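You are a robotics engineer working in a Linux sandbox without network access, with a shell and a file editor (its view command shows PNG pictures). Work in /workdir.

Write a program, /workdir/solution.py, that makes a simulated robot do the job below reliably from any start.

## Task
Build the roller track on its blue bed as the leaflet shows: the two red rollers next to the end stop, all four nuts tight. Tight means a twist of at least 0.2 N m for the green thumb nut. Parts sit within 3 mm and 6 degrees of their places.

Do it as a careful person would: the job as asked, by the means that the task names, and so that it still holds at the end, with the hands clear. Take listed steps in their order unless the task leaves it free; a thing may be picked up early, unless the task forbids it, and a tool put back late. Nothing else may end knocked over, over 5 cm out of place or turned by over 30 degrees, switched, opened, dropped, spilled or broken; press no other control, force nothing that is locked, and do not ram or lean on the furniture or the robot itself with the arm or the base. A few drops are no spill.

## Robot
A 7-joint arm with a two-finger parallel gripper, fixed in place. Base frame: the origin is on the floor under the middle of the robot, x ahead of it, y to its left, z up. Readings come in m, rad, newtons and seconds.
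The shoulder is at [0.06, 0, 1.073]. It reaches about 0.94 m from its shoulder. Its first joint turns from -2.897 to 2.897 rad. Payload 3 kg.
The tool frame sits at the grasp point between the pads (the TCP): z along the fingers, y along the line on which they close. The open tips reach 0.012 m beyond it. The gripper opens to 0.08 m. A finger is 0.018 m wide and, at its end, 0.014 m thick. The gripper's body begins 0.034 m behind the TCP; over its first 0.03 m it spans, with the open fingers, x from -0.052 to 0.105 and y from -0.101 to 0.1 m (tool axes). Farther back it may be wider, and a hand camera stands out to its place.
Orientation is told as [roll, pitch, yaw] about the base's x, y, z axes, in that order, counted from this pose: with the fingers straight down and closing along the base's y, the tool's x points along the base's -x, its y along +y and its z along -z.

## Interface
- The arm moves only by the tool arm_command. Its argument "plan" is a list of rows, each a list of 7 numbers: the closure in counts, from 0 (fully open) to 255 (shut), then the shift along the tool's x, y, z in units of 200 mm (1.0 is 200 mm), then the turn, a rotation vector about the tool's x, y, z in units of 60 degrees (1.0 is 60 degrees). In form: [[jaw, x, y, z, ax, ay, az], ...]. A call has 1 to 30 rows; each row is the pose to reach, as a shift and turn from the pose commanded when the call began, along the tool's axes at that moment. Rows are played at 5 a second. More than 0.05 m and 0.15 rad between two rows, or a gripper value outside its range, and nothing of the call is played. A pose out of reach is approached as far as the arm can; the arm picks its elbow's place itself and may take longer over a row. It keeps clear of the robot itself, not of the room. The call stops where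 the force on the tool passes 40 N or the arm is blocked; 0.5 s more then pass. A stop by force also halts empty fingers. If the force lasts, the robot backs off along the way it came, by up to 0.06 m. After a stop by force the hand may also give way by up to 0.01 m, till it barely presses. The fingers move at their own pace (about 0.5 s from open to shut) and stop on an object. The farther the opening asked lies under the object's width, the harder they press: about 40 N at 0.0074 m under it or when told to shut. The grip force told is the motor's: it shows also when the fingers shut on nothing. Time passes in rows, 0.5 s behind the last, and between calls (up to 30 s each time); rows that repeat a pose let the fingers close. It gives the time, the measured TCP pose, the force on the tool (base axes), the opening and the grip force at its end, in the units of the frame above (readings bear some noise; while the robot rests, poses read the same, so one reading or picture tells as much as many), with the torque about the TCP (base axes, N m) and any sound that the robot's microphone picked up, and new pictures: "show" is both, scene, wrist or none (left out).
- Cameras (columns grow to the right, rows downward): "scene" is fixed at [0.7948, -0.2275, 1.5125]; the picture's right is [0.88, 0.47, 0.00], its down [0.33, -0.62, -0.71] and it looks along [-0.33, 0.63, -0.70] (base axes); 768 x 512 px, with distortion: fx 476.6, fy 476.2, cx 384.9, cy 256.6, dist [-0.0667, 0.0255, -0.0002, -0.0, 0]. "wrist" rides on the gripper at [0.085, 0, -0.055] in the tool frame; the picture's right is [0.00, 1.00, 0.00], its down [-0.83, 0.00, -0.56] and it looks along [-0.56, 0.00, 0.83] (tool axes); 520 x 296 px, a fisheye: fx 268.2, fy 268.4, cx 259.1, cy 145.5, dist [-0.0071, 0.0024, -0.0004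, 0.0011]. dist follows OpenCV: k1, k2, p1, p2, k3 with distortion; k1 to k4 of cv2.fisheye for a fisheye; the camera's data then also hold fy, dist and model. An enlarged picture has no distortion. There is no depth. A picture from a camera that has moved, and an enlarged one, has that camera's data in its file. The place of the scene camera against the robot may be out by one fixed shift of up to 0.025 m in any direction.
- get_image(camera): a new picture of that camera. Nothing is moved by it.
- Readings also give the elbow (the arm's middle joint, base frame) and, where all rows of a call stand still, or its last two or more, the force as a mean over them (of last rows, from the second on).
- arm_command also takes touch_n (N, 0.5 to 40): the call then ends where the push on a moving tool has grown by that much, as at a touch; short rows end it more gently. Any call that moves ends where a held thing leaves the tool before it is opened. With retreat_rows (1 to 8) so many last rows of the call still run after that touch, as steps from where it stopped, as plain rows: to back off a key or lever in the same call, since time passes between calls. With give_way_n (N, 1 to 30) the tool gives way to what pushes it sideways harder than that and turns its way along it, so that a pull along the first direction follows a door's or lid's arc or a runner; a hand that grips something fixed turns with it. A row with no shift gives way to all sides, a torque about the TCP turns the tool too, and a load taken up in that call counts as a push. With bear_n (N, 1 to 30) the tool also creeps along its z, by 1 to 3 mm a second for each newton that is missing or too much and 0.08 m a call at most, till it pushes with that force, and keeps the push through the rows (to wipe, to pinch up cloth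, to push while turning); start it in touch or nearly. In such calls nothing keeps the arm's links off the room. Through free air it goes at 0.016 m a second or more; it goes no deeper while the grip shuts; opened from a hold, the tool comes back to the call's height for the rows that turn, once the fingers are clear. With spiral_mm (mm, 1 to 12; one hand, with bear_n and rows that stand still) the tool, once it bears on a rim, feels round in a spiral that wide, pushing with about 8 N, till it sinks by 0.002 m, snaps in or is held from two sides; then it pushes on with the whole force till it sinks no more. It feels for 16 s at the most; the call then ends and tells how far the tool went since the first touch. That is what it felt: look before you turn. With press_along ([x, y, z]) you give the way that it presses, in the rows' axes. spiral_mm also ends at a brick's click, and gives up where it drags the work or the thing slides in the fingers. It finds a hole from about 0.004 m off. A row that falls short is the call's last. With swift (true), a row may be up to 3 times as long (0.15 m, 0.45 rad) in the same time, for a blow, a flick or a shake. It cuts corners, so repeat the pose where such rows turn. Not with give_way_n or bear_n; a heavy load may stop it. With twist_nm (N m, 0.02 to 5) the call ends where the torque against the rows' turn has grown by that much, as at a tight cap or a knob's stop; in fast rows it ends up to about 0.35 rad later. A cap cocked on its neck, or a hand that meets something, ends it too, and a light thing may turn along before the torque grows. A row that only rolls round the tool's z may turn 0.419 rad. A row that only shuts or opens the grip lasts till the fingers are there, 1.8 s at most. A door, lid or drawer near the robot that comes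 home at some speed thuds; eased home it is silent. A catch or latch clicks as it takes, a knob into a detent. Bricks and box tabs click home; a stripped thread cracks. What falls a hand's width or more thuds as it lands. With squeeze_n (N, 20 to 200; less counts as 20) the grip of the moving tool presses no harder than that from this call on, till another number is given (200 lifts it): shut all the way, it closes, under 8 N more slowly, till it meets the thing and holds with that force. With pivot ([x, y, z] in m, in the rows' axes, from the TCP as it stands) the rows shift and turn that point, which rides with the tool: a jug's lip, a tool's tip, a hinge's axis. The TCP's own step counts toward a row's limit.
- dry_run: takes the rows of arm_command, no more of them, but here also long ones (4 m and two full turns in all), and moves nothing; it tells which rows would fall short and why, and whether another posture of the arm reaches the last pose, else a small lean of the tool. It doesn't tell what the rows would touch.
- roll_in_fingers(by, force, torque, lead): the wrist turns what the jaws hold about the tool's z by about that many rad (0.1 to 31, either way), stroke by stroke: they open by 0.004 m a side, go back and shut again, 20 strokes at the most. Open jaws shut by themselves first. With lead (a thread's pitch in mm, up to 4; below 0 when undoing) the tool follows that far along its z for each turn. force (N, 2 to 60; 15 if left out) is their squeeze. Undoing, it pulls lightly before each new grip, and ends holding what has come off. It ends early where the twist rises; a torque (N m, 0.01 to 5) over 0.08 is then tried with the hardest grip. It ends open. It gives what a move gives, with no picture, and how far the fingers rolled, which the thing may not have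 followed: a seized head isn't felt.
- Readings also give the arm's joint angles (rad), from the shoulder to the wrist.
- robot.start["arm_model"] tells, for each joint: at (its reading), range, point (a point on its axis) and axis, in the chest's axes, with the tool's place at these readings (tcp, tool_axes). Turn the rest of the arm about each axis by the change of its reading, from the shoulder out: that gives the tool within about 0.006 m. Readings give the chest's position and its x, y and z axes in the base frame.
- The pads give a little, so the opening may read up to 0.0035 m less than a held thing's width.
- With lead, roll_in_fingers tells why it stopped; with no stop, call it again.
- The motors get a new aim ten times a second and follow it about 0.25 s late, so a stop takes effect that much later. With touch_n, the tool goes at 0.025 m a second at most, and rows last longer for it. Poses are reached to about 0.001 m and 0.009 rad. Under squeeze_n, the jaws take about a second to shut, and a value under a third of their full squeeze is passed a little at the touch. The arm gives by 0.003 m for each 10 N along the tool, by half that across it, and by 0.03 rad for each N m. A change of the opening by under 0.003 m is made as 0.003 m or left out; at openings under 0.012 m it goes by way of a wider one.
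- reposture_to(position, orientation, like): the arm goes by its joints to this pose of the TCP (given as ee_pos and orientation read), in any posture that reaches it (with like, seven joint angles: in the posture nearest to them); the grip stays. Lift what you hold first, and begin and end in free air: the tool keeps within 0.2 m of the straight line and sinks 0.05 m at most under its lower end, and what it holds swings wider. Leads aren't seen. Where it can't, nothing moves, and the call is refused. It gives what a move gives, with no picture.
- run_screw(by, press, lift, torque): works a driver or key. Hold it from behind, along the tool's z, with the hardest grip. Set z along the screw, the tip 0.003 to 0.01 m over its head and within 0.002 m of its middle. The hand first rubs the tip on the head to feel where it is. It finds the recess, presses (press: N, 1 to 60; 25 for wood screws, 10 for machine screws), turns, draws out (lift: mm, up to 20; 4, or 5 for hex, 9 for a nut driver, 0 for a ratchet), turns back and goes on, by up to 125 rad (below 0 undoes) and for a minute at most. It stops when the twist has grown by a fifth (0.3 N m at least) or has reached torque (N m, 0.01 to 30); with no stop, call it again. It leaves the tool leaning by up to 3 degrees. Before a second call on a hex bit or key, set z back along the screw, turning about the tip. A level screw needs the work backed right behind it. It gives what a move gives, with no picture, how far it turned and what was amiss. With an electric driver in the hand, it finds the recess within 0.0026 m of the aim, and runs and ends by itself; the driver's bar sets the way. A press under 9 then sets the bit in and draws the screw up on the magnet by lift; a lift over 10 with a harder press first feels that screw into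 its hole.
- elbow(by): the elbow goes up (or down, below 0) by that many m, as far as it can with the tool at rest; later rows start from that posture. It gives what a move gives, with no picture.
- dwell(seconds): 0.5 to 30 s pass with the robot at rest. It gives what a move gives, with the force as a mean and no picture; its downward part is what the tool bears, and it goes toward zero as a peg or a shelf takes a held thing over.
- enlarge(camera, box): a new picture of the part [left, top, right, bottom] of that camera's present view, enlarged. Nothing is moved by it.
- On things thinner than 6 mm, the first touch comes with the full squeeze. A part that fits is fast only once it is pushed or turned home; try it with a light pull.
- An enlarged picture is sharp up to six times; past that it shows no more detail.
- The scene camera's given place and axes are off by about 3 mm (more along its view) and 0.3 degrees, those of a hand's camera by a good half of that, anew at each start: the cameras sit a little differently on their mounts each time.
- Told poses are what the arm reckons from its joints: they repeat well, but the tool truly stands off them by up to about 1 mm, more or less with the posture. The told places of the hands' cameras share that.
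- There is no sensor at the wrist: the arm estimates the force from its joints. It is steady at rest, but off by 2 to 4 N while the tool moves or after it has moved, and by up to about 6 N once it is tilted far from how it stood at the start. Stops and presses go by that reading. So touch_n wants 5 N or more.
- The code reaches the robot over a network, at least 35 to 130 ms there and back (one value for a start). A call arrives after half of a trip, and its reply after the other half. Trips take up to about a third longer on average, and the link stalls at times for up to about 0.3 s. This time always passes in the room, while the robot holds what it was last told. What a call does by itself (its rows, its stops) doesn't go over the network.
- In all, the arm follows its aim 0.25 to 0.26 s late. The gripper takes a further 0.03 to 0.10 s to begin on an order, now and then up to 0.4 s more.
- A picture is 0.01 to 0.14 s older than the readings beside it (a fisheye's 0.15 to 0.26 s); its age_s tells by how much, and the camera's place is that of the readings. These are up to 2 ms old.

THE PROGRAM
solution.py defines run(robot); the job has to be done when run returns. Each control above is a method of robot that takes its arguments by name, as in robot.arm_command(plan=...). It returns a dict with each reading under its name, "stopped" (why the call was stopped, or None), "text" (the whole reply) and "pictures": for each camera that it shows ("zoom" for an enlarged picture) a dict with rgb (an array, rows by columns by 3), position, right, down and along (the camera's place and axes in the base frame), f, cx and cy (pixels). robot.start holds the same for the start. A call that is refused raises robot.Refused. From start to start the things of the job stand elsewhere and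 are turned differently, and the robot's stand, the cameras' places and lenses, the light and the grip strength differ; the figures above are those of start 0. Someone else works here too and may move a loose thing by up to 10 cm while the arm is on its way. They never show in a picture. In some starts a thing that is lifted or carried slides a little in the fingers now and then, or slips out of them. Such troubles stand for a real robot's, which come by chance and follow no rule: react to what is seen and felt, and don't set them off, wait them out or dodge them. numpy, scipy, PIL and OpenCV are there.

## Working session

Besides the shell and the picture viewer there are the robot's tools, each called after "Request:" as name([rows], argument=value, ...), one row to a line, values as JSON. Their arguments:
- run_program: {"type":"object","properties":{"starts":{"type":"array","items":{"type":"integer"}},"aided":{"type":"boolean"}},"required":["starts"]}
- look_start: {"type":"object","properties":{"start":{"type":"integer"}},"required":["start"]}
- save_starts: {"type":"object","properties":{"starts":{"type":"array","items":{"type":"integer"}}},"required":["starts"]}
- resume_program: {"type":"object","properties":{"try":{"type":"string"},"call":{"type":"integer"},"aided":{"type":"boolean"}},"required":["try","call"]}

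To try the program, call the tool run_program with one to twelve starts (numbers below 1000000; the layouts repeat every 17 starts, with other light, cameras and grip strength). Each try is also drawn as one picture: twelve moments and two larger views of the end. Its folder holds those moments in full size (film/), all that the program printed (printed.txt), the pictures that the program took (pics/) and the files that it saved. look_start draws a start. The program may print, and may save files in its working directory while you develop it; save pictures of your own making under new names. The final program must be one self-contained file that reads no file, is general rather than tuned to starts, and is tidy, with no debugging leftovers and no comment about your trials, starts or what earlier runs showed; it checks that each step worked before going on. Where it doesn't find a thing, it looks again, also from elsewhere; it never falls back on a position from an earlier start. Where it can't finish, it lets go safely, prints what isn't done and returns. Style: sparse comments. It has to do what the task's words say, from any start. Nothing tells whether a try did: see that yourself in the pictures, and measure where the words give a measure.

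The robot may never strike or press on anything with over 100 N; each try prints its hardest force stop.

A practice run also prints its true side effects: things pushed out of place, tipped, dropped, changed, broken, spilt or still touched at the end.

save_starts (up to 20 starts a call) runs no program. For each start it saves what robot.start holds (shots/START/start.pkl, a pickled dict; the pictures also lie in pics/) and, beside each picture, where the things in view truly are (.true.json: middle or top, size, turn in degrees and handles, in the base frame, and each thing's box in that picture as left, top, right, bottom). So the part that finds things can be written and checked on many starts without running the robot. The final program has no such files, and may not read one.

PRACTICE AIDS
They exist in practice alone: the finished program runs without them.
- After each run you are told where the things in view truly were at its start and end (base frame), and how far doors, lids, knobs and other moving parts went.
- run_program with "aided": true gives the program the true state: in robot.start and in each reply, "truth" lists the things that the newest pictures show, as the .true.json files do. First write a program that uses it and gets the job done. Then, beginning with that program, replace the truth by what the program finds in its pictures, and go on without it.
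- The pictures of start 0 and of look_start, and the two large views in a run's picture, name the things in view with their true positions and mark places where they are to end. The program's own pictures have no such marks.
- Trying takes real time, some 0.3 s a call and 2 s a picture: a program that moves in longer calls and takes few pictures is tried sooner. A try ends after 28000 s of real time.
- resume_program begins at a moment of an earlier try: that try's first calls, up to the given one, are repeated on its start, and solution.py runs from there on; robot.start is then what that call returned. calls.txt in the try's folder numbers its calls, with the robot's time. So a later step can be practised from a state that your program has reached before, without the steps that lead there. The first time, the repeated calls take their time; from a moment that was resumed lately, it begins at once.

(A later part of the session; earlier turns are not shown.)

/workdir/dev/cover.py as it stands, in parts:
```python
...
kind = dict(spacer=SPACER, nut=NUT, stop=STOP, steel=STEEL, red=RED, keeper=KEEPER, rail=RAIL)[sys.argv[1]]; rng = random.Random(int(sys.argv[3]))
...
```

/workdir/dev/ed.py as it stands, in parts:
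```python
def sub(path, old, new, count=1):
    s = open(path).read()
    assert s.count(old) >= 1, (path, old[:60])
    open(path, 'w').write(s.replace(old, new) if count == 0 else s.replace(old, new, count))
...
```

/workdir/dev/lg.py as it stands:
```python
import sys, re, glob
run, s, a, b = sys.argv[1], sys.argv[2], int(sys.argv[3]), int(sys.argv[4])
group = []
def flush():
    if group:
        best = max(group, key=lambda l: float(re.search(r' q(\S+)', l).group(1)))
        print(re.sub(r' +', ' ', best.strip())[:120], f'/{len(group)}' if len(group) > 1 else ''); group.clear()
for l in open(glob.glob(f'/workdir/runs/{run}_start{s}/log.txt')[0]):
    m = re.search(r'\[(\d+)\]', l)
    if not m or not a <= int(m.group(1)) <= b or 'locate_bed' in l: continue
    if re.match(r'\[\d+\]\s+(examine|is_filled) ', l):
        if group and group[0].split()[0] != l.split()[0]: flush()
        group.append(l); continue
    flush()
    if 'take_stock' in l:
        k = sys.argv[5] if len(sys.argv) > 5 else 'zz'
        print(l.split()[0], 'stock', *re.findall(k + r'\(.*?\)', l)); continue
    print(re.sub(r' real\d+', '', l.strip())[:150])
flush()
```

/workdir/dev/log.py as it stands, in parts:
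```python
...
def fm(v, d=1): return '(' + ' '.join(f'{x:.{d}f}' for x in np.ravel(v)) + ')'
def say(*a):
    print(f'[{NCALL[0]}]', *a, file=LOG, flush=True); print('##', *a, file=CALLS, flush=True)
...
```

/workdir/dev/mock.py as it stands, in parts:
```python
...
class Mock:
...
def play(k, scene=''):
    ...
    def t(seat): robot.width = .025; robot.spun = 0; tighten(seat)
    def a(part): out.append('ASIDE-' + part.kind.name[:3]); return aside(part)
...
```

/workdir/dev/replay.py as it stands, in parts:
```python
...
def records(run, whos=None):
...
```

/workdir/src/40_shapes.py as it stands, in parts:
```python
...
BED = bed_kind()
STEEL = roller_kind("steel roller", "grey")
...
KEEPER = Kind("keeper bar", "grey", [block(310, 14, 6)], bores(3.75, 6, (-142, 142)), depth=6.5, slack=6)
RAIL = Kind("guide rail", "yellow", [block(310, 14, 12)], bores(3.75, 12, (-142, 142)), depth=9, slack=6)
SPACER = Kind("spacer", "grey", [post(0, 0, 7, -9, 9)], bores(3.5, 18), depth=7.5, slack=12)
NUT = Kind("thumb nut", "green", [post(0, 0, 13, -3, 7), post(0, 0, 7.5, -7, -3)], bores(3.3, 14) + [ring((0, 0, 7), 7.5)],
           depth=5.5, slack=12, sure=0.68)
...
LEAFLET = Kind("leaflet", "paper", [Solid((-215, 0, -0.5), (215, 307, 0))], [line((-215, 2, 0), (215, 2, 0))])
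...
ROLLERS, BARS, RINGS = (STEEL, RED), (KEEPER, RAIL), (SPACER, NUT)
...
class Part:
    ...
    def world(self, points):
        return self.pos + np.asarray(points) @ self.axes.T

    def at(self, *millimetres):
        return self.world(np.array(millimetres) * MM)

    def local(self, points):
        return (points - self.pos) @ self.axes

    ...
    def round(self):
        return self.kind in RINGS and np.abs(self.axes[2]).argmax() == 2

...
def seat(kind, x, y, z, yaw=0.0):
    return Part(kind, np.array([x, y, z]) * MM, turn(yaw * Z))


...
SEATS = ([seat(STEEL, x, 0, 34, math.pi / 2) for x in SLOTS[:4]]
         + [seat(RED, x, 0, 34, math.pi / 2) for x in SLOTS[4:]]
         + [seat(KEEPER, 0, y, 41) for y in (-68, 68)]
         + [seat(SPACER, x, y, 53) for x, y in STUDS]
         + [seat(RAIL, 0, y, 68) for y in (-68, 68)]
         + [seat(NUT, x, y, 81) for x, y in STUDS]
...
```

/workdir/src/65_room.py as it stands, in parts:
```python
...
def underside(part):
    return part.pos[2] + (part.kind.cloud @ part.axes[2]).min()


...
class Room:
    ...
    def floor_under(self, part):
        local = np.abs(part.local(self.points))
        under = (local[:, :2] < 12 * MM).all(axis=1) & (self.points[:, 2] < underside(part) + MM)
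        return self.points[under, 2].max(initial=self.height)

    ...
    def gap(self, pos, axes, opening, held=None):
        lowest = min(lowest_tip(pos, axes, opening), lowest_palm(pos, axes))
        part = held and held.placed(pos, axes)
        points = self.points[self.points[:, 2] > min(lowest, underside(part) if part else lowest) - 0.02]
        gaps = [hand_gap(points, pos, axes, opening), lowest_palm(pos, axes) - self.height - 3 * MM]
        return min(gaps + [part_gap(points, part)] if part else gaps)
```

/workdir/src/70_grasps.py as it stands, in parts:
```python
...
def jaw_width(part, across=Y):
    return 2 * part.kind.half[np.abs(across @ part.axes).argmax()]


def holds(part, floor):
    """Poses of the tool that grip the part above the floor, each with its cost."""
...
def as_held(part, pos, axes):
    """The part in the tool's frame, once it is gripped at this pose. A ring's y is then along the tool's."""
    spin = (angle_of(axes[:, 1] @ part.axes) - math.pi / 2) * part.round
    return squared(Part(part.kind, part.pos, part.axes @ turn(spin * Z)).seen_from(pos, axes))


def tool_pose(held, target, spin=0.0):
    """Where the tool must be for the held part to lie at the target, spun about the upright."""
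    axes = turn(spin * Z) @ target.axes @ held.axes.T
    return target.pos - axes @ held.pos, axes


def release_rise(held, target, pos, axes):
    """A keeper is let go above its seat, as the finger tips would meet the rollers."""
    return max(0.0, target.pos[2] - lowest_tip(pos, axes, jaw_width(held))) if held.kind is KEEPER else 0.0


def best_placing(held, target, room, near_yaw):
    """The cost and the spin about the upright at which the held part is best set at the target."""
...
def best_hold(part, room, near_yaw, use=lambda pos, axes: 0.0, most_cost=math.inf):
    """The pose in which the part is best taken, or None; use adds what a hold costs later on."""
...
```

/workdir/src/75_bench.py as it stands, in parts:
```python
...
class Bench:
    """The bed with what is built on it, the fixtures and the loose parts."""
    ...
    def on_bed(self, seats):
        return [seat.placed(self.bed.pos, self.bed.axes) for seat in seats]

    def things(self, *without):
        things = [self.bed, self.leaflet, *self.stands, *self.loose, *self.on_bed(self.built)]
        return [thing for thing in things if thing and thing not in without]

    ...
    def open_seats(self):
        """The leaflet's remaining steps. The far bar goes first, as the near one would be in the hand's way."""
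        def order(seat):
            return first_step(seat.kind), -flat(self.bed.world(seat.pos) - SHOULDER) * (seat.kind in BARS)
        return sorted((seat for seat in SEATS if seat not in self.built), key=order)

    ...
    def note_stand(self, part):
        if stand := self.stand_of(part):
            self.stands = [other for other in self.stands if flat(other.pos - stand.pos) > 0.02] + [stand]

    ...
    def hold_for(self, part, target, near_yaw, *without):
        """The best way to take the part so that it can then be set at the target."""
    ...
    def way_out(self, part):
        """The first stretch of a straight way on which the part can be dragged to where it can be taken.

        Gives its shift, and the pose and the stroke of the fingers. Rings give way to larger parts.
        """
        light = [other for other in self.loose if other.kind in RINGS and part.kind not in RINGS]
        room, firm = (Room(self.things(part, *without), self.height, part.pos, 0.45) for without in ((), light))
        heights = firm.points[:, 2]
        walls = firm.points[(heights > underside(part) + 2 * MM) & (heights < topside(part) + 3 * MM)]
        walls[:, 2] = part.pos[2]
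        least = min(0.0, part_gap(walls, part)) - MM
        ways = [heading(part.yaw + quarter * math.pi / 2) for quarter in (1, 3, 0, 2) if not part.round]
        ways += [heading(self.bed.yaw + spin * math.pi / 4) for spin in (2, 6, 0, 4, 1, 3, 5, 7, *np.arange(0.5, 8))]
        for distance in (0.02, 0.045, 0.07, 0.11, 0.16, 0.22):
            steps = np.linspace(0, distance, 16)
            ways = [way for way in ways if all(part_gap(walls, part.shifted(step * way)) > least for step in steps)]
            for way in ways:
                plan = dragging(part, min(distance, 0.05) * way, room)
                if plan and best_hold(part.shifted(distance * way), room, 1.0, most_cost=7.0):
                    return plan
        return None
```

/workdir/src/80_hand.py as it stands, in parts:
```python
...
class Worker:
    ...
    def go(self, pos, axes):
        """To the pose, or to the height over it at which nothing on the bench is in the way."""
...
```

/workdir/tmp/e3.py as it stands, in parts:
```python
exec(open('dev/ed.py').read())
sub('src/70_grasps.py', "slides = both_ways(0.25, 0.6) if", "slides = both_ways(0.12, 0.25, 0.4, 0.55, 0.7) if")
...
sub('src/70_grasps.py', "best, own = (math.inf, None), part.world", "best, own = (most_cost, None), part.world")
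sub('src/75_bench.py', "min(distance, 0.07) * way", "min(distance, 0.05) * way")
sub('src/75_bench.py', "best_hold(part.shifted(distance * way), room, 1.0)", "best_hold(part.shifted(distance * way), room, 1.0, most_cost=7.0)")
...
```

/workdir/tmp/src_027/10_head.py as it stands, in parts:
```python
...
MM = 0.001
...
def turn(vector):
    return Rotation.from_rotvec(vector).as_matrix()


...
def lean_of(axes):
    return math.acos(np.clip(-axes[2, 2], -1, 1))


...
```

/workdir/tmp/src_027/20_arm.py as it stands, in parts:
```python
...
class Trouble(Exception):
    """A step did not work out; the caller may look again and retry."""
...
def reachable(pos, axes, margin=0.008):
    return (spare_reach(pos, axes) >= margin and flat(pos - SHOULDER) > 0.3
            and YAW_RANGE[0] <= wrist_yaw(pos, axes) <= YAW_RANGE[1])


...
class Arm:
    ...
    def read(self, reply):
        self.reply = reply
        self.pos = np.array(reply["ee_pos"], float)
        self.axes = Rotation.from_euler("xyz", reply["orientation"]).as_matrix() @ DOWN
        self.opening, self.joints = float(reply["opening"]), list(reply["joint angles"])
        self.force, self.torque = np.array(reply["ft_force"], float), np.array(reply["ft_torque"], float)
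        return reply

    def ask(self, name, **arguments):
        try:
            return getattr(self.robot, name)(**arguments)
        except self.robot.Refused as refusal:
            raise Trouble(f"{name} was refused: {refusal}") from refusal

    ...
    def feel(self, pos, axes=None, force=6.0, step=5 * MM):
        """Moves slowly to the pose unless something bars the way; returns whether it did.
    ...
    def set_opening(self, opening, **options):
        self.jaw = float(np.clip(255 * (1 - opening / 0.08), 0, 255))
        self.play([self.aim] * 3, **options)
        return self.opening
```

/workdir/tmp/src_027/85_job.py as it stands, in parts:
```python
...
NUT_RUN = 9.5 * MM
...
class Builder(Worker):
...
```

```bash
cd /workdir; python3 - <<'E'
exec(open('dev/ed.py').read())
sub('src/75_bench.py', "(0.02, 0.045, 0.07, 0.11, 0.16, 0.22)", "(0.02, 0.045, 0.07, 0.11, 0.15, 0.19, 0.23, 0.28)")
sub('src/75_bench.py', "steps = np.linspace(0, distance, 16)", "steps = np.linspace(0, distance, 20)")
E
cat > dev/scenes.py <<'E'

# ---- dev: parts dropped at awkward places
import random
MOST_SETBACKS = 100
SC = dict(rng=None, seat=None, fails=0, count=collections.Counter())
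def spot_for(kind, n, rng):
    u = rng.uniform
    return {(STEEL, 2): (u(-60, 40), 112, 72, u(-.2, .2)), (KEEPER, 0): (u(-10, 10), u(-50, -35), 75, 0), (KEEPER, 1): (u(-10, 10), u(-96, -88), 58, 0),
            (SPACER, 1): (u(-60, 60), -92, 75, 0), (RAIL, 1): (u(-10, 10), u(-96, -88), 70, 0), (NUT, 0): (u(-60, 80), u(100, 110), 85, 0)}.get((kind, n))
_insert0, _fill0 = Builder.insert, Builder.fill
def _fill1(self, seat):
    if SC['rng'] is None: SC['rng'] = random.Random(int(abs(self.bench.bed.pos[0]) * 1e7))
    if SC['seat'] is not seat:
        SC.update(seat=seat, fails=0, spot=spot_for(seat.kind, SC['count'][seat.kind], SC['rng'])); SC['count'][seat.kind] += 1
    else: SC['fails'] += 1
    if SC['fails'] > 4 or (seat.kind is NUT and SC['count'][NUT] > 4): 
        say('GIVEUP', seat.kind.name); print('giveup', seat.kind.name)
        self.bench.built += [s for s in self.bench.open_seats() if s is seat or seat.kind in (KEEPER, SPACER, RAIL, NUT)]
        return
    return _fill0(self, seat)
def _insert1(self, seat):
    spot, SC['spot'] = SC['spot'], None
    if not spot: return _insert0(self, seat)
    self.tried = seat; arm, bench = self.arm, self.bench
    x, y, z, yaw = spot; place = Part(seat.kind, bench.bed.at(x, y, z), bench.bed.axes @ turn(yaw * Z))
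    spins = [s for s in np.arange(0, 24, 2 if seat.kind in RINGS else 12) * math.pi / 12 if reachable(*tool_pose(self.held, place, s))]
    if not spins: return _insert0(self, seat)
    room = bench.room(place.pos); spin = max(spins, key=lambda s: room.gap(*tool_pose(self.held, place, s), jaw_width(self.held) + 4 * MM))
    pos, axes = tool_pose(self.held, place, spin)
    while room.gap(pos, axes, jaw_width(self.held) + 4 * MM) < 2 * MM: pos = pos + 4 * MM * Z
    self.go(pos, axes); arm.feel(pos, axes); arm.set_opening(jaw_width(self.held) + 4 * MM); arm.play([arm.aim] * 5); arm.feel(arm.aim[0] + .03 * Z); arm.set_opening(0.0)
    arm.ask('get_image', camera='scene'); known = bench.things(); loc = lambda p: fm(bench.bed.local(np.array(p)) * 1e3, 0)
    new = [t for t in TRUTH[0] if 'centre' in t and 'bed' not in t['name'] and all(np.linalg.norm(np.array(t['centre']) - k.pos) > .006 for k in known)]
    say('DROP', seat.kind.name, f"d0 from(0 0 0) at{loc(pos)} ->", *[t['name'][:6] + loc(t['centre']) + f"{t.get('tilt', '')}" for t in new if any(k in t['name'] for k in ('roller', 'keeper', 'rail', 'spacer', 'nut', 'stop'))])
    raise Trouble('the part slipped out of the fingers')
Builder.insert, Builder.fill = _insert1, _fill1
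_way0 = Bench.way_out
def _way1(self, part):
    r = _way0(self, part); say('way_out', fm(self.bed.local(part.pos) * 1e3, 0), r and fm(r[0] @ self.bed.axes * 1e3, 0) + f' lean{math.degrees(lean_of(r[1][1])):.0f}'); return r
Bench.way_out = _way1
Builder.tighten = lambda self, seat: None
_isf = Builder.is_filled
Builder.is_filled = lambda self, seat, above=2.5 * MM: _isf(self, seat, NUT_RUN if seat.kind is NUT else above)
import builtins
def print(*a, **k):
    if 'file' in k or not str(a[0]).startswith('Setback'): builtins.print(*a, **k)
E
K=7 timeout 300 python3 dev/cover.py keeper 0 1 1 0 -87 0 & timeout 400 python3 dev/mock.py 7:spacer 7:hem 7:flip; wait; ./build.sh dev/log.py dev/scenes.py; python3 -c "import solution"; rm -f log.txt moves.txt fits.pkl; python3 tmp/t2.py 2>&1 | tail -20
```

```text
7 spacer 19 calls371 reach11 spa:L45g7.7 set_down=True/0s/L26 turn_up=True/10s thu:L20g21.3 45s
ok   L7 kee up2 bed(0 -87 4) r0.55 yaw0.00 drag+(50 -87 4) make+ drag+(100 -87 4) make+ drag+(150 -87 4) make+ g30/36 58s
7 hem 19 calls272 reach11 ASIDE-gui drag=True/0s make_room=True/9s thu:L20g21.3 22s
7 flip 19 calls257 reach11 thu:L45g7.7 set_down=True/0s/L31 turn_up=True/10s thu:L20g1.8 set_down=True/0s/L39 turn_up=True/3s thu:L20g21.3 22s
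2120 solution.py
```

```bash
cd /workdir; cat tmp/t2.py
```

```text
exec(open('/workdir/dev/replay.py').read())
for k in map(int, sys.argv[1:]):
    b, V = layout(k); old = b.loose; t0 = time.time()
    n = Bench(); n.height, n.bed, n.leaflet = b.height, b.bed, b.leaflet
    n.take_stock(Chart(V, SHOULDER * [1, 1, 0] + 0.5 * heading(azimuth(b.bed.pos)) + b.height * Z, 0.62))
    T = truths(k); bad = []
    for p in n.loose:
        d = min([np.linalg.norm(t.pos - p.pos) for t in T + old if t.kind is p.kind])
        if d > .004 or not n.lies_plainly(p): bad.append(f'{p.kind.name[:3]} d{d * 1e3:.0f} up{p.upright} z{(p.pos[2] - b.height) * 1e3:.0f}')
    print(k, len(n.loose), bad, f'{time.time() - t0:.0f}s', flush=True)
```

```bash
cd /workdir; python3 tmp/t2.py 0 1 2 3 4 5 6 7 8 > tmp/o1.txt & python3 tmp/t2.py 9 10 11 12 13 14 15 16; wait; cat tmp/o1.txt
```

```text
9 19 [] 48s
10 19 ['gui d0 upFalse z7'] 41s
11 19 [] 61s
12 19 [] 48s
13 19 ['gui d0 upTrue z17'] 58s
14 19 [] 59s
15 19 [] 52s
16 19 ['gui d0 upTrue z16'] 55s
0 19 [] 47s
1 19 [] 46s
2 19 [] 57s
3 19 [] 56s
4 19 [] 61s
5 19 [] 59s
6 19 [] 59s
7 19 [] 53s
8 19 [] 59s
```

Request:
run_program(starts=[449,453,456,461], aided=true)

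```text
start 449: the program ran to its end; ended at 2700 s after 1055 calls; force stops 2, the hardest at 40 N; side effects: none; picture: runs/028_start449/film.png
truly, at the start (base frame, m): track bed middle [0.399, 0.538, 0.783], turned -44.0 degrees; steel roller middle [0.0, 0.63, 0.764], turned -145.0 degrees; steel roller middle [0.229, 0.791, 0.764], turned -145.0 degrees; steel roller middle [0.092, 0.695, 0.764], turned -145.0 degrees; steel roller middle [0.138, 0.727, 0.764], turned -145.0 degrees; red brake roller middle [0.046, 0.663, 0.764], turned -145.0 degrees; red brake roller middle [0.183, 0.759, 0.764], turned -145.0 degrees; keeper bar middle [0.206, 0.398, 0.753], turned -45.0 degrees; yellow guide rail middle [0.256, 0.447, 0.756], turned -45.0 degrees; keeper bar middle [0.231, 0.422, 0.753], turned -45.0 degrees; yellow guide rail middle [0.281, 0.472, 0.756], turned -45.0 degrees; short spacer middle [0.486, 0.265, 0.749], turned -107.0 degrees; short spacer middle [0.688, 0.423, 0.749], turned 108.0 degrees; short spacer middle [0.474, 0.317, 0.749], turned 95.0 degrees; short spacer middle [0.629, 0.3, 0.749], turned -13.0 degrees; end stop middle [0.684, 0.224, 0.77], turned 177.0 degrees
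truly, at the end (base frame, m): track bed middle [0.399, 0.538, 0.783], turned -44.0 degrees; steel roller middle [0.304, 0.63, 0.773], turned 136.0 degrees; steel roller middle [0.371, 0.566, 0.773], turned 136.0 degrees; steel roller middle [0.337, 0.598, 0.773], turned 136.0 degrees; steel roller middle [0.402, 0.533, 0.773], turned 136.0 degrees; red brake roller middle [0.437, 0.502, 0.773], turned 136.0 degrees; red brake roller middle [0.47, 0.47, 0.773], turned 136.0 degrees; keeper bar middle [0.434, 0.599, 0.781], turned -44.0 degrees; yellow guide rail middle [0.434, 0.599, 0.808], turned -44.0 degrees; keeper bar middle [0.339, 0.5, 0.781], turned -44.0 degrees; yellow guide rail middle [0.34, 0.501, 0.808], turned -44.0 degrees; short spacer middle [0.238, 0.599, 0.793], turned -61.0 degrees; short spacer middle [0.537, 0.5, 0.793], turned 158.0 degrees; short spacer middle [0.332, 0.697, 0.793], turned -171.0 degrees; short spacer middle [0.442, 0.401, 0.793], turned -59.0 degrees; end stop middle [0.511, 0.429, 0.778], turned 136.0 degrees
The track is built.

start 453: the program ran to its end; ended at 2011 s after 822 calls; force stops 0; side effects: none; picture: runs/028_start453/film.png
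truly, at the start (base frame, m): track bed middle [0.545, 0.508, 0.783], turned -38.0 degrees; steel roller middle [0.158, 0.548, 0.764], turned -134.0 degrees; steel roller middle [0.351, 0.75, 0.764], turned -134.0 degrees; steel roller middle [0.235, 0.629, 0.764], turned -134.0 degrees; steel roller middle [0.274, 0.669, 0.764], turned -134.0 degrees; red brake roller middle [0.196, 0.588, 0.764], turned -134.0 degrees; red brake roller middle [0.312, 0.71, 0.764], turned -134.0 degrees; keeper bar middle [0.433, 0.277, 0.753], turned -43.0 degrees; yellow guide rail middle [0.481, 0.328, 0.756], turned -43.0 degrees; keeper bar middle [0.457, 0.303, 0.753], turned -43.0 degrees; yellow guide rail middle [0.506, 0.354, 0.756], turned -43.0 degrees; short spacer middle [0.648, 0.085, 0.749], turned -97.0 degrees; short spacer middle [0.843, 0.188, 0.749], turned -101.0 degrees; short spacer middle [0.622, 0.287, 0.749], turned -51.0 degrees; short spacer middle [0.862, 0.296, 0.749], turned 105.0 degrees; end stop middle [0.76, 0.046, 0.77], turned 162.0 degrees
truly, at the end (base frame, m): track bed middle [0.545, 0.509, 0.783], turned -38.0 degrees; steel roller middle [0.441, 0.59, 0.773], turned 142.0 degrees; steel roller middle [0.55, 0.506, 0.773], turned 142.0 degrees; steel roller middle [0.478, 0.562, 0.773], turned 142.0 degrees; steel roller middle [0.514, 0.534, 0.773], turned 142.0 degrees; red brake roller middle [0.587, 0.477, 0.773], turned 142.0 degrees; red brake roller middle [0.624, 0.449, 0.773], turned 142.0 degrees; keeper bar middle [0.49, 0.464, 0.781], turned -38.0 degrees; yellow guide rail middle [0.574, 0.573, 0.808], turned -38.0 degrees; keeper bar middle [0.574, 0.573, 0.781], turned -38.0 degrees; yellow guide rail middle [0.49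, 0.465, 0.808], turned 142.0 degrees; short spacer middle [0.378, 0.551, 0.793], turned -45.0 degrees; short spacer middle [0.603, 0.378, 0.793], turned -63.0 degrees; short spacer middle [0.462, 0.66, 0.793], turned 47.0 degrees; short spacer middle [0.686, 0.485, 0.793], turned 142.0 degrees; end stop middle [0.668, 0.412, 0.778], turned 142.0 degrees
The track is built.

start 456: the program ran to its end; ended at 2287 s after 895 calls; force stops 1, the hardest at 40 N; side effects: none; picture: runs/028_start456/film.png
truly, at the start (base frame, m): track bed middle [0.523, 0.413, 0.783], turned -47.0 degrees; steel roller middle [0.153, 0.505, 0.764], turned -132.0 degrees; steel roller middle [0.341, 0.712, 0.764], turned -132.0 degrees; steel roller middle [0.229, 0.588, 0.764], turned -132.0 degrees; steel roller middle [0.266, 0.629, 0.764], turned -132.0 degrees; red brake roller middle [0.191, 0.546, 0.764], turned -132.0 degrees; red brake roller middle [0.304, 0.671, 0.764], turned -132.0 degrees; keeper bar middle [0.356, 0.256, 0.753], turned -41.0 degrees; yellow guide rail middle [0.402, 0.309, 0.756], turned -41.0 degrees; keeper bar middle [0.379, 0.282, 0.753], turned -41.0 degrees; yellow guide rail middle [0.426, 0.336, 0.756], turned -41.0 degrees; short spacer middle [0.753, 0.23, 0.749], turned -8.0 degrees; short spacer middle [0.874, 0.217, 0.749], turned 106.0 degrees; short spacer middle [0.609, 0.115, 0.749], turned -70.0 degrees; short spacer middle [0.807, 0.082, 0.749], turned -36.0 degrees; end stop middle [0.702, 0.008, 0.77], turned -75.0 degrees
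truly, at the end (base frame, m): track bed middle [0.522, 0.412, 0.783], turned -47.0 degrees; steel roller middle [0.433, 0.51, 0.773], turned 133.0 degrees; steel roller middle [0.496, 0.442, 0.773], turned 133.0 degrees; steel roller middle [0.464, 0.475, 0.773], turned 133.0 degrees; steel roller middle [0.526, 0.408, 0.773], turned -47.0 degrees; red brake roller middle [0.558, 0.375, 0.773], turned 133.0 degrees; red brake roller middle [0.59, 0.341, 0.773], turned 133.0 degrees; keeper bar middle [0.46, 0.378, 0.781], turned -47.0 degrees; yellow guide rail middle [0.561, 0.472, 0.808], turned -47.0 degrees; keeper bar middle [0.562, 0.471, 0.781], turned -47.0 degrees; yellow guide rail middle [0.461, 0.378, 0.808], turned -47.0 degrees; short spacer middle [0.463, 0.575, 0.793], turned 121.0 degrees; short spacer middle [0.658, 0.367, 0.793], turned 59.0 degrees; short spacer middle [0.365, 0.481, 0.793], turned -26.0 degrees; short spacer middle [0.559, 0.274, 0.793], turned -7.0 degrees; end stop middle [0.629, 0.298, 0.778], turned -47.0 degrees
The track is built.

start 461: the program ran to its end; ended at 1422 s after 550 calls; force stops 0; side effects: none; picture: runs/028_start461/film.png
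truly, at the start (base frame, m): track bed middle [0.589, 0.363, 0.783], turned -43.0 degrees; steel roller middle [0.282, 0.496, 0.764], turned -137.0 degrees; steel roller middle [0.486, 0.688, 0.764], turned -137.0 degrees; steel roller middle [0.364, 0.573, 0.764], turned -137.0 degrees; steel roller middle [0.404, 0.611, 0.764], turned -137.0 degrees; red brake roller middle [0.323, 0.534, 0.764], turned -137.0 degrees; red brake roller middle [0.445, 0.65, 0.764], turned -137.0 degrees; keeper bar middle [0.416, 0.218, 0.753], turned -49.0 degrees; yellow guide rail middle [0.469, 0.263, 0.756], turned -49.0 degrees; keeper bar middle [0.442, 0.24, 0.753], turned -49.0 degrees; yellow guide rail middle [0.496, 0.287, 0.756], turned -49.0 degrees; short spacer middle [0.902, -0.06, 0.749], turned 100.0 degrees; short spacer middle [0.749, -0.128, 0.749], turned -70.0 degrees; short spacer middle [0.648, -0.022, 0.749], turned -135.0 degrees; short spacer middle [0.837, 0.2, 0.749], turned 114.0 degrees; end stop middle [0.779, -0.051, 0.77], turned -67.0 degrees
truly, at the end (base frame, m): track bed middle [0.589, 0.363, 0.783], turned -43.0 degrees; steel roller middle [0.494, 0.454, 0.773], turned 137.0 degrees; steel roller middle [0.56, 0.39, 0.773], turned 137.0 degrees; steel roller middle [0.527, 0.422, 0.773], turned 137.0 degrees; steel roller middle [0.593, 0.359, 0.773], turned 137.0 degrees; red brake roller middle [0.627, 0.327, 0.773], turned 137.0 degrees; red brake roller middle [0.661, 0.295, 0.773], turned 137.0 degrees; keeper bar middle [0.544, 0.337, 0.79], turned 137.0 degrees; yellow guide rail middle [0.469, 0.263, 0.756], turned -49.0 degrees; keeper bar middle [0.625, 0.423, 0.781], turned -43.0 degrees; yellow guide rail middle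 [0.496, 0.287, 0.756], turned -49.0 degrees; short spacer middle [0.902, -0.06, 0.749], turned 100.0 degrees; short spacer middle [0.749, -0.128, 0.749], turned -70.0 degrees; short spacer middle [0.648, -0.022, 0.749], turned -135.0 degrees; short spacer middle [0.837, 0.2, 0.749], turned 114.0 degrees; end stop middle [0.779, -0.051, 0.77], turned -67.0 degrees
giveup keeper bar
The track is built.
```

```bash
cd /workdir; python3 dev/dropsum.py 028; grep -h "way_out\|force\|40 N" runs/028_start4*/log.txt | cut -c1-160
```

```text
449 124 DROP steel d0 at(-1 112 79) -> steel (-2 112 13)90
449 drag x3 | roller is not where it was seen | drag
449 352 DROP keeper d0 at(-1 -45 80) -> keeper(-0 -45 50)0
449 422 part slipped | 467 DROP keeper d0 at(-5 -91 63) -> keeper(-3 -90 2)0 | drag x4
449 612 DROP spacer d0 at(52 -92 80) -> short (52 -92 9)0
449 702 fingers could not take the spacer
449 798 DROP rail d0 at(-5 -91 73) -> yellow(-5 -91 6)0 | drag x3
449 903 DROP nut d0 at(-25 105 91) ->
453 231 DROP keeper d0 at(-5 -44 80) -> keeper(-5 -45 50)0
453 318 DROP keeper d0 at(1 -92 69) -> keeper(1 -92 3)0 | drag x3
453 449 DROP spacer d0 at(-38 -94 88) -> short (-42 -92 9)0
453 595 DROP rail d0 at(4 -90 73) -> yellow(4 -90 6)0 | drag x3
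456 126 DROP steel d0 at(9 112 75) -> steel (9 112 13)90(91 270 132)0(-315 -68 13)0
456 drag x2
456 300 DROP keeper d0 at(-6 -39 81) -> keeper(-8 -39 49)0
456 380 DROP keeper d0 at(-4 -90 68) -> keeper(-6 -89 2)0 | drag x3
456 518 DROP spacer d0 at(-5 -92 80) -> short (-7 -92 9)0(91 271 133)0(-378 -59 13)0
456 658 DROP rail d0 at(7 -90 73) -> yellow(7 -92 6)0 | drag
456 736 part slipped
461 125 DROP steel d0 at(23 112 74) -> steel (22 113 16)90
461 drag x3
461 317 DROP keeper d0 at(2 -50 80) -> keeper(1 -49 52)0
461 390 no keeper can be taken | no keeper can be taken x4 | GIVEUP
[183] way_out (-1 112 14) (-50 -0 -0) lean0
[192] way_out (-50 108 13) (-50 6 -0) lean0
[202] way_out (-99 115 14) (-45 5 -0) lean0
   ! [207] row 5: the force on the tool passed its limit at 40 N (the readings are from after the stop) 
[246] way_out (-99 117 14) (-45 5 -0) lean0
[503] way_out (-4 -90 3) (50 0 -0) lean0
   ! [507] row 21: the force on the tool passed its limit at 40 N (the readings are from after the stop) 
[514] way_out (44 -90 2) (50 -0 -0) lean0
[525] way_out (94 -90 2) (50 0 -0) lean0
[537] way_out (143 -89 1) (50 0 -0) lean0
[832] way_out (-6 -91 5) (50 -0 -0) lean0
[842] way_out (45 -90 5) (50 -0 -0) lean0
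[853] way_out (95 -90 5) (50 -0 -0) lean0
[350] way_out (1 -92 2) (50 -0 -0) lean0
[361] way_out (50 -91 2) (50 -1 -0) lean0
[373] way_out (100 -93 2) (50 -0 -0) lean0
[627] way_out (4 -90 5) (50 0 0) lean0
[638] way_out (54 -90 6) (50 -0 0) lean0
[650] way_out (104 -90 6) (50 -0 0) lean0
[185] way_out (10 112 14) (50 3 -0) lean0
[194] way_out (60 116 14) (18 8 -0) lean0
   ! [199] row 9: the force on the tool passed its limit at 40 N (the readings are from after the stop) 
[414] way_out (-6 -90 3) (-50 0 0) lean0
[425] way_out (-56 -89 2) (-50 -0 0) lean0
[437] way_out (-107 -90 2) (-45 -1 0) lean23
[694] way_out (8 -91 6) (-17 -42 0) lean0
[187] way_out (24 112 15) (-50 4 -0) lean0
[196] way_out (-25 118 15) (-50 4 -0) lean0
[206] way_out (-75 124 14) (-45 3 -0) lean0
```

```bash
cd /workdir; python3 dev/lg.py 028 461 317 440 ke | head -50; for a in "449 203 209" "449 504 509" "456 195 201"; do set -- $a; awk -v a=$2 -v b=$3 '$1>=a && $1<=b' runs/028_start$1/moves.txt | grep -v "^##" | cut -c1-170; echo; done
```

```text
[317] DROP keeper bar d0 from(0 0 0) at(2 -50 80) -> keeper(1 -49 52)0
[317] TROUBLE the part slipped out of the fingers
[337] stock ke(442 240 751) ke(546 337 787)
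[337] fill keeper bar (0 68 41)
[345] is_filled keeper z37 q0.39 d(-1.0 -1.0 -8.0) r(-2.2 1.3 0.3) (622.9 422.2 776.6) /6
[349] examine keeper z12 q0.76 d(15.7 8.1 -0.1) r(0.0 0.1 0.0) (529.2 342.0 752.0) /4
[353] examine keeper z49 q0.91 d(0.5 -0.0 -0.5) r(-0.6 -0.0 -0.0) E(-0.6 -0.7 1.1) /7
[357] examine keeper z11 q0.95 d(0.8 0.2 -1.2) r(0.0 -0.2 -0.2) E(0.4 -0.0 -2.1) /4
[364] grip lean0 yaw1.7 held(-0.3 -0.0 5.9) op13.4 grip29
[367]   inspect_grip keeper z104 q1.00 d(0.0 0.0 -0.1) r(0.0 -0.0 -0.0) E(-0.9 0.4 -2.7)
[369] lower True off(-0.1 -0.4 4.7) F(-0.5 0.5 -0.5)
[382] is_filled keeper z39 q0.91 d(0.4 0.6 -0.3) r(-1.3 -0.1 0.1) E(0.2 -0.3 -1.5) 
[382] fill keeper bar (0 -68 41)
[386] examine keeper z12 q0.68 d(14.0 5.8 -0.1) r(0.0 0.1 -0.1) (529.8 341.5 752.0) /4
[390] examine keeper z49 q0.95 d(0.6 -0.1 -0.4) r(-0.7 -0.0 -0.0) E(-0.4 -0.7 0.9) /7
[390] make_room keeper bar (544 336 789) keeper bar (530 324 780)
[390] TROUBLE no keeper bar can be taken
[409] stock ke(544 336 789)
[409] fill keeper bar (0 -68 41)
[421] examine keeper! z16 q0.70 d(-2.3 -0.1 -5.6) r(-0.0 0.1 -0.0) (541.6 330.7 756.0) /4
[425] examine keeper z49 q0.90 d(0.5 -0.0 -0.3) r(0.2 -0.1 -0.1) E(-0.3 -0.6 1.0) /7
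[425] make_room keeper bar (544 336 789) keeper bar (531 323 780)
[425] TROUBLE no keeper bar can be taken
203 t576 arm_3  p(416.5 668.7 846.9) o(0.2 -0.2 129.2) F(-0.2 -0.1 0.2) T(0.31 0.32 0.13) op0.0/16 j1.2,-0.2  
204 t577 arm_4 touch_n=15 p(416.6 668.9 852.1) o(0.2 -0.2 129.2) F(0.2 -0.9 0.3) T(0.31 0.06 0.09) op0.0/15 j1.2,-0.2  
205 t581 arm_17  p(399.4 696.4 852.3) o(0.0 -0.1 39.9) F(-0.6 -1.2 -0.2) T(0.22 0.27 0.07) op0.0/15 j1.4,-0.4  
206 t585 arm_17 touch_n=6 p(399.8 696.2 780.1) o(0.0 -0.2 39.9) F(0.4 -1.8 4.5) T(0.30 0.27 0.07) op0.0/15 j1.3,-0.4  
207 t586 arm_15 bear_n=12 press_along p(399.9 697.7 779.9) o(0.0 -0.4 39.9) F(-0.6 -0.8 0.3) T(0.27 0.03 -0.04) op0.0/0 j1.3,-0.4 row 5: the force on the tool passed its 
208 t590 arm_17 touch_n=15 p(400.4 697.7 852.3) o(0.0 -0.4 39.9) F(-0.7 -1.5 -0.4) T(0.22 0.15 0.14) op0.0/0 j1.4,-0.4  
209 t594 arm_3  p(400.3 697.7 852.2) o(0.0 -0.4 39.9) F(-0.5 -1.5 0.0) T(0.22 0.19 0.14) op79.7/0 j1.4,-0.4  

504 t1312 arm_3  p(292.5 454.3 852.3) o(0.1 0.2 46.4) F(0.1 -0.4 -0.9) T(0.16 0.22 0.23) op0.0/18 j0.9,0.2  
505 t1317 arm_22  p(306.9 495.2 852.1) o(0.1 0.0 -149.0) F(-0.6 0.2 -0.4) T(0.03 0.17 0.00) op0.0/18 j0.5,0.6  
506 t1319 arm_6  p(309.0 499.5 852.4) o(0.2 0.0 -133.4) F(-0.9 -2.2 -0.3) T(0.33 0.26 0.03) op0.0/18 j0.4,0.7  
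507 t1324 arm_22 touch_n=6 p(308.2 499.4 758.3) o(0.2 0.0 -133.4) F(0.1 0.4 1.2) T(0.13 0.03 0.02) op0.0/0 j0.6,0.5 row 21: the force on the tool passed its limit at 40 N
508 t1328 arm_16 bear_n=12 press_along p(343.2 468.0 758.2) o(0.0 0.2 -133.3) F(-4.1 3.3 13.8) T(0.05 0.21 0.05) op0.0/0 j0.5,0.5  
509 t1332 arm_21 touch_n=15 p(344.9 464.8 846.8) o(0.2 0.0 -133.4) F(-0.2 -0.5 -0.3) T(0.26 -0.01 0.11) op0.0/0 j0.3,0.7  

195 t548 arm_3  p(666.8 427.9 848.3) o(0.4 0.1 136.0) F(-1.6 -0.7 0.7) T(0.07 -0.15 -0.13) op0.0/30 j0.7,-0.2  
196 t549 arm_3 touch_n=15 p(666.5 427.7 852.7) o(0.4 0.1 136.0) F(-0.8 -1.0 0.2) T(0.16 -0.16 -0.06) op0.0/30 j0.7,-0.2  
197 t553 arm_17  p(635.8 457.8 853.1) o(0.2 -0.1 45.7) F(-1.1 -2.7 0.2) T(0.31 -0.23 -0.02) op0.0/30 j1.0,-0.4  
198 t557 arm_17 touch_n=6 p(636.0 458.1 780.1) o(0.2 -0.2 45.7) F(-1.5 -1.3 5.1) T(0.05 -0.24 0.08) op0.0/30 j1.0,-0.4  
199 t559 arm_9 bear_n=12 press_along p(657.6 457.8 780.0) o(0.0 -0.5 45.7) F(0.6 -0.8 1.1) T(0.20 0.06 0.05) op0.0/0 j0.9,-0.4 row 9: the force on the tool passed its lim
200 t563 arm_17 touch_n=15 p(658.0 457.7 852.6) o(0.1 -0.5 45.7) F(-1.3 -0.9 0.9) T(0.04 -0.31 -0.17) op0.0/0 j0.9,-0.4  
201 t568 arm_3  p(658.0 457.6 852.6) o(0.1 -0.5 45.7) F(-1.5 -0.9 1.0) T(0.04 -0.32 -0.16) op79.8/0 j0.9,-0.4  
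```

```bash
cd /workdir; python3 dev/lg.py 028 449 612 745 sp | head -40; python3 dev/lg.py 028 449 903 980 th | head -20;  python3 dev/lg.py 028 449 195 262 st | head -30
```

```text
[612] DROP spacer d0 from(0 0 0) at(52 -92 80) -> short (52 -92 9)0
[612] TROUBLE the part slipped out of the fingers
[632] stock sp(629 300 749) sp(688 423 749) sp(361 448 749)
[632] fill spacer (-142 68 53)
[638] is_filled spacer z58 q0.47 d(1.3 -4.5 -0.6) r(0.0 0.0 0.0) (329.6 693.0 797.8) /6
[640] examine spacer z9 q1.00 d(0.0 -1.1 0.0) r(0.0 0.0 0.0) E(0.1 0.4 0.4) 
[647] grip lean10 yaw2.9 held(0.2 -0.0 6.2) op13.3 grip24
[650]   inspect_grip spacer z110 q0.93 d(-0.0 -0.0 0.1) r(-0.0 -0.1 0.0) E(-0.3 -0.1 0.2)
[657]   inspect_grip spacer z84 q0.97 d(-0.0 -0.0 0.1) r(0.0 -0.2 -0.0) E(0.4 -0.5 0.7)
! [658] row 3: it sank and bears again, or is held from two sides the tool went since the first touch: [-0.0008, 0.0002, -0.0301]
[659] lower True off(-0.4 0.7 0.2) F(0.1 -1.8 0.2)
[668] is_filled spacer z54 q0.97 d(-0.3 0.5 0.3) r(0.0 0.0 0.0) E(0.0 -0.5 0.7) 
[668] fill spacer (142 -68 53)
[670] examine spacer z9 q1.00 d(-0.1 -0.2 0.0) r(0.0 0.0 0.0) E(-0.4 -0.2 0.4) 
[676] grip lean0 yaw2.7 held(0.6 -0.0 3.7) op13.1 grip24
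[679]   inspect_grip spacer z109 q0.97 d(-0.0 0.0 0.3) r(-0.0 -0.1 -0.0) E(-0.0 -0.1 0.3)
[683]   inspect_grip spacer z83 q0.98 d(-0.0 -0.0 0.1) r(0.0 -0.0 -0.0) E(-0.6 -0.0 0.4)
! [684] row 3: it sank and bears again, or is held from two sides the tool went since the first touch: [-0.0006, -0.0008, 0.0]
[685] lower True off(0.2 -1.0 0.2) F(-0.1 -2.1 5.6)
[694] is_filled spacer z53 q0.98 d(0.4 -0.4 0.1) r(0.0 0.0 0.0) E(-0.4 0.3 0.4) 
[694] fill spacer (142 68 53)
[696] examine spacer z9 q1.00 d(0.1 -0.4 0.1) r(0.0 0.0 0.0) E(0.6 -0.1 0.4) 
[702] TROUBLE the fingers could not take the spacer
[722] stock sp(760 369 749)
[722] fill spacer (142 68 53)
[730] examine spacer z9 q1.00 d(0.1 -0.3 0.0) r(0.0 0.0 0.0) E(0.5 0.3 0.4) 
[736] grip lean10 yaw2.7 held(-0.1 -0.0 5.6) op12.6 grip24
[739]   inspect_grip spacer z109 q0.88 d(0.0 0.0 0.1) r(0.0 0.0 -0.0) E(-0.2 0.3 1.2)
[743]   inspect_grip spacer z84 q0.90 d(-0.0 -0.0 0.1) r(0.0 -0.0 -0.0) E(-0.0 0.3 1.0)
! [744] row 3: it sank and bears again, or is held from two sides the tool went since the first touch: [-0.0006, 0.0001, -0.03]
[745] lower True off(0.4 0.5 0.5) F(-0.4 -0.5 -0.4)
[903] DROP thumb nut d0 from(0 0 0) at(-25 105 91) ->
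[903] TROUBLE the part slipped out of the fingers
[922] stock th(796 423 747) th(535 334 747) th(622 412 748) th(441 642 747)
[922] fill thumb nut (-142 -68 81)
[928] is_filled thumb z73 q0.31 d(0.9 -1.4 -8.1) r(0.0 0.0 0.0) (237.2 597.4 813.2) /3
[930] examine thumb z7 q0.69 d(-1.5 -0.1 0.0) r(0.0 0.0 0.0) (533.1 334.2 747.4) 
[936] grip lean0 yaw2.0 held(0.0 -0.0 6.1) op25.3 grip24
[940]   inspect_grip thumb  z107 q0.69 d(-0.0 0.0 0.8) r(0.0 0.5 0.0) (237.7 599.0 846.6)
[944] lower True off(-0.9 -0.3 6.5) F(-0.1 0.1 1.6)
[953] is_filled thumb z88 q0.75 d(-0.1 -0.1 6.6) r(0.0 0.0 0.0) (237.2 599.1 828.1) 
[953] fill thumb nut (-142 68 81)
[955] examine thumb z7 q0.74 d(0.8 -0.0 0.1) r(0.0 0.0 0.0) (623.2 411.8 747.5) 
[961] grip lean0 yaw-0.4 held(0.2 0.0 6.4) op25.6 grip24
[964]   inspect_grip thumb  z106 q0.71 d(-0.0 -0.0 0.6) r(0.0 0.5 -0.0) (331.8 697.4 846.1)
[967] lower True off(-0.6 0.1 6.4) F(0.1 0.4 1.2)
[976] is_filled thumb z88 q0.77 d(0.1 0.4 7.0) r(0.0 0.0 0.0) (331.5 696.9 828.4) 
[976] fill thumb nut (142 -68 81)
[978] examine thumb z7 q0.84 d(0.0 -0.1 0.1) r(0.0 0.0 0.0) (440.9 641.9 747.4) 
[202] examine steel z14 q0.78 d(-0.7 -1.5 0.1) r(0.0 0.0 0.2) E(-0.4 -0.2 0.5) /2
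[202] make_room steel roller (395 701 754) steel roller (403 534 775)
[202] drag steel roller (395 701 754)
[202] way_out (-99 115 14) (-45 5 -0) lean0
! [207] row 5: the force on the tool passed its limit at 40 N (the readings are from after the stop)
[212] examine steel z24 q0.25 d(-5.6 3.0 -0.0) r(0.0 0.0 0.7) (367.9 729.2 764.3) /2
[216] examine steel z15 q0.27 d(-6.1 -1.6 0.3) r(0.0 0.0 -0.1) (371.7 731.7 754.6) /4
[216] TROUBLE the steel roller is not where it was seen
[235] stock st(396 704 755)
[235] fill steel roller (23 0 34)
[246] examine steel z14 q0.80 d(-0.7 0.6 0.0) r(0.0 0.0 0.8) E(-0.4 0.0 0.4) /2
[246] make_room steel roller (396 703 754) steel roller (403 534 775)
[246] drag steel roller (396 703 754)
[246] way_out (-99 117 14) (-45 5 -0) lean0
[256] examine steel z15 q0.77 d(0.0 1.2 0.7) r(0.0 0.0 0.3) E(-0.1 0.7 1.1) /2
```

```bash
cd /workdir; cat >> dev/replay.py <<'E'
def bench_at(run, call):
    """The bench as known at an examine, with the part examined."""
    import re
    R = [r for r in records(run, ('examine',)) if r['call'] == call]; r = max(R, key=lambda r: r['q']); b = Bench()
    b.height = float(re.findall(r'calibrate mount.*point\(\S+ \S+ (\S+)\)', open(f'/workdir/runs/{run}/log.txt').read())[-1]) / 1e3 - .018
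    b.bed = [o for o in r['others'] if o.kind is BED][0]
    for o in r['others']:
        if o.kind is LEAFLET: b.leaflet = o
        elif o.kind is not BED:
            s = [s for s in SEATS if s.kind is o.kind and np.linalg.norm(b.bed.world(s.pos) - o.pos) < 1e-5]
            (b.built.append(s[0]) if s else b.loose.append(o))
    b.loose.append(r['res'])
    for p in b.loose: b.note_stand(p)
    return b, r['res']
E
cat > tmp/t7.py <<'E'
exec(open('/workdir/dev/replay.py').read())
b, p = bench_at('028_start461', 390); print(b.height, fm(b.bed.local(p.pos) * 1e3), p.axes.round(3), b.bed.pos)
[t] = b.on_bed([b.open_seats()[0]]); room = b.room(p.pos, p); print('floor', room.floor_under(p), underside(p))
h = best_hold(p, room, 1.0); print(fm(b.bed.local(h[0]) * 1e3), math.degrees(lean_of(h[1])), fm(as_held(p, *h).pos * 1e3))
print(b.hold_for(p, t, 1.0))
held = as_held(p, *h); there = b.room(t.pos, p)
for spin in (0, math.pi):
    pos, axes = tool_pose(held, t, spin); rise = release_rise(held, t, pos, axes)
    print(fm(b.bed.local(pos) * 1e3), rise, lean_of(axes), reachable(pos, axes), there.gap(pos + rise * Z, axes, jaw_width(held) + 2 * MM))
for c, pos, axes in sorted(holds(p, room.floor_under(p)), key=lambda o: o[0])[:12]:
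    print(f'{c:.2f}', fm(b.bed.local(pos) * 1e3), f'{room.gap(pos, axes, .02) * 1e3:.1f}', best_placing(as_held(p, pos, axes), t, there, 1.0))
E
python3 tmp/t7.py
```

```text
0.7391 (1.2 -49.9 50.4) [[-0.73  0.69 -0.01]
 [ 0.69  0.73 -0.02]
 [-0.   -0.02 -1.  ]] [0.58 0.37 0.74]
floor 0.7825992499630451 0.7859587433708566
(1.2 -49.7 57.9) 1.218978165476205 (-0.0 -0.0 7.5)
None
(-0.0 -68.0 33.5) 0.0 3.1404575802710752 True -0.05280285503850379
(0.0 -68.0 33.5) 0.0 3.1404575802710752 False -0.05280285503850379
0.20 (1.2 -49.7 57.9) 2.4 (inf, None)
0.20 (1.2 -49.7 57.9) 2.4 (inf, None)
1.50 (1.2 -49.7 58.9) 2.5 (inf, None)
1.50 (1.2 -49.7 58.9) 2.5 (inf, None)
1.65 (2.2 -49.7 59.3) 2.7 (inf, None)
1.65 (2.2 -49.7 59.3) 2.7 (inf, None)
1.65 (0.3 -49.7 59.3) 3.7 (inf, None)
1.65 (0.3 -49.7 59.3) 3.7 (inf, None)
2.86 (2.7 -49.7 59.3) 2.8 (inf, None)
2.86 (2.7 -49.7 59.3) 2.8 (inf, None)
2.86 (-0.2 -49.7 59.3) 3.8 (inf, None)
2.86 (-0.2 -49.7 59.3) 3.8 (inf, None)
```

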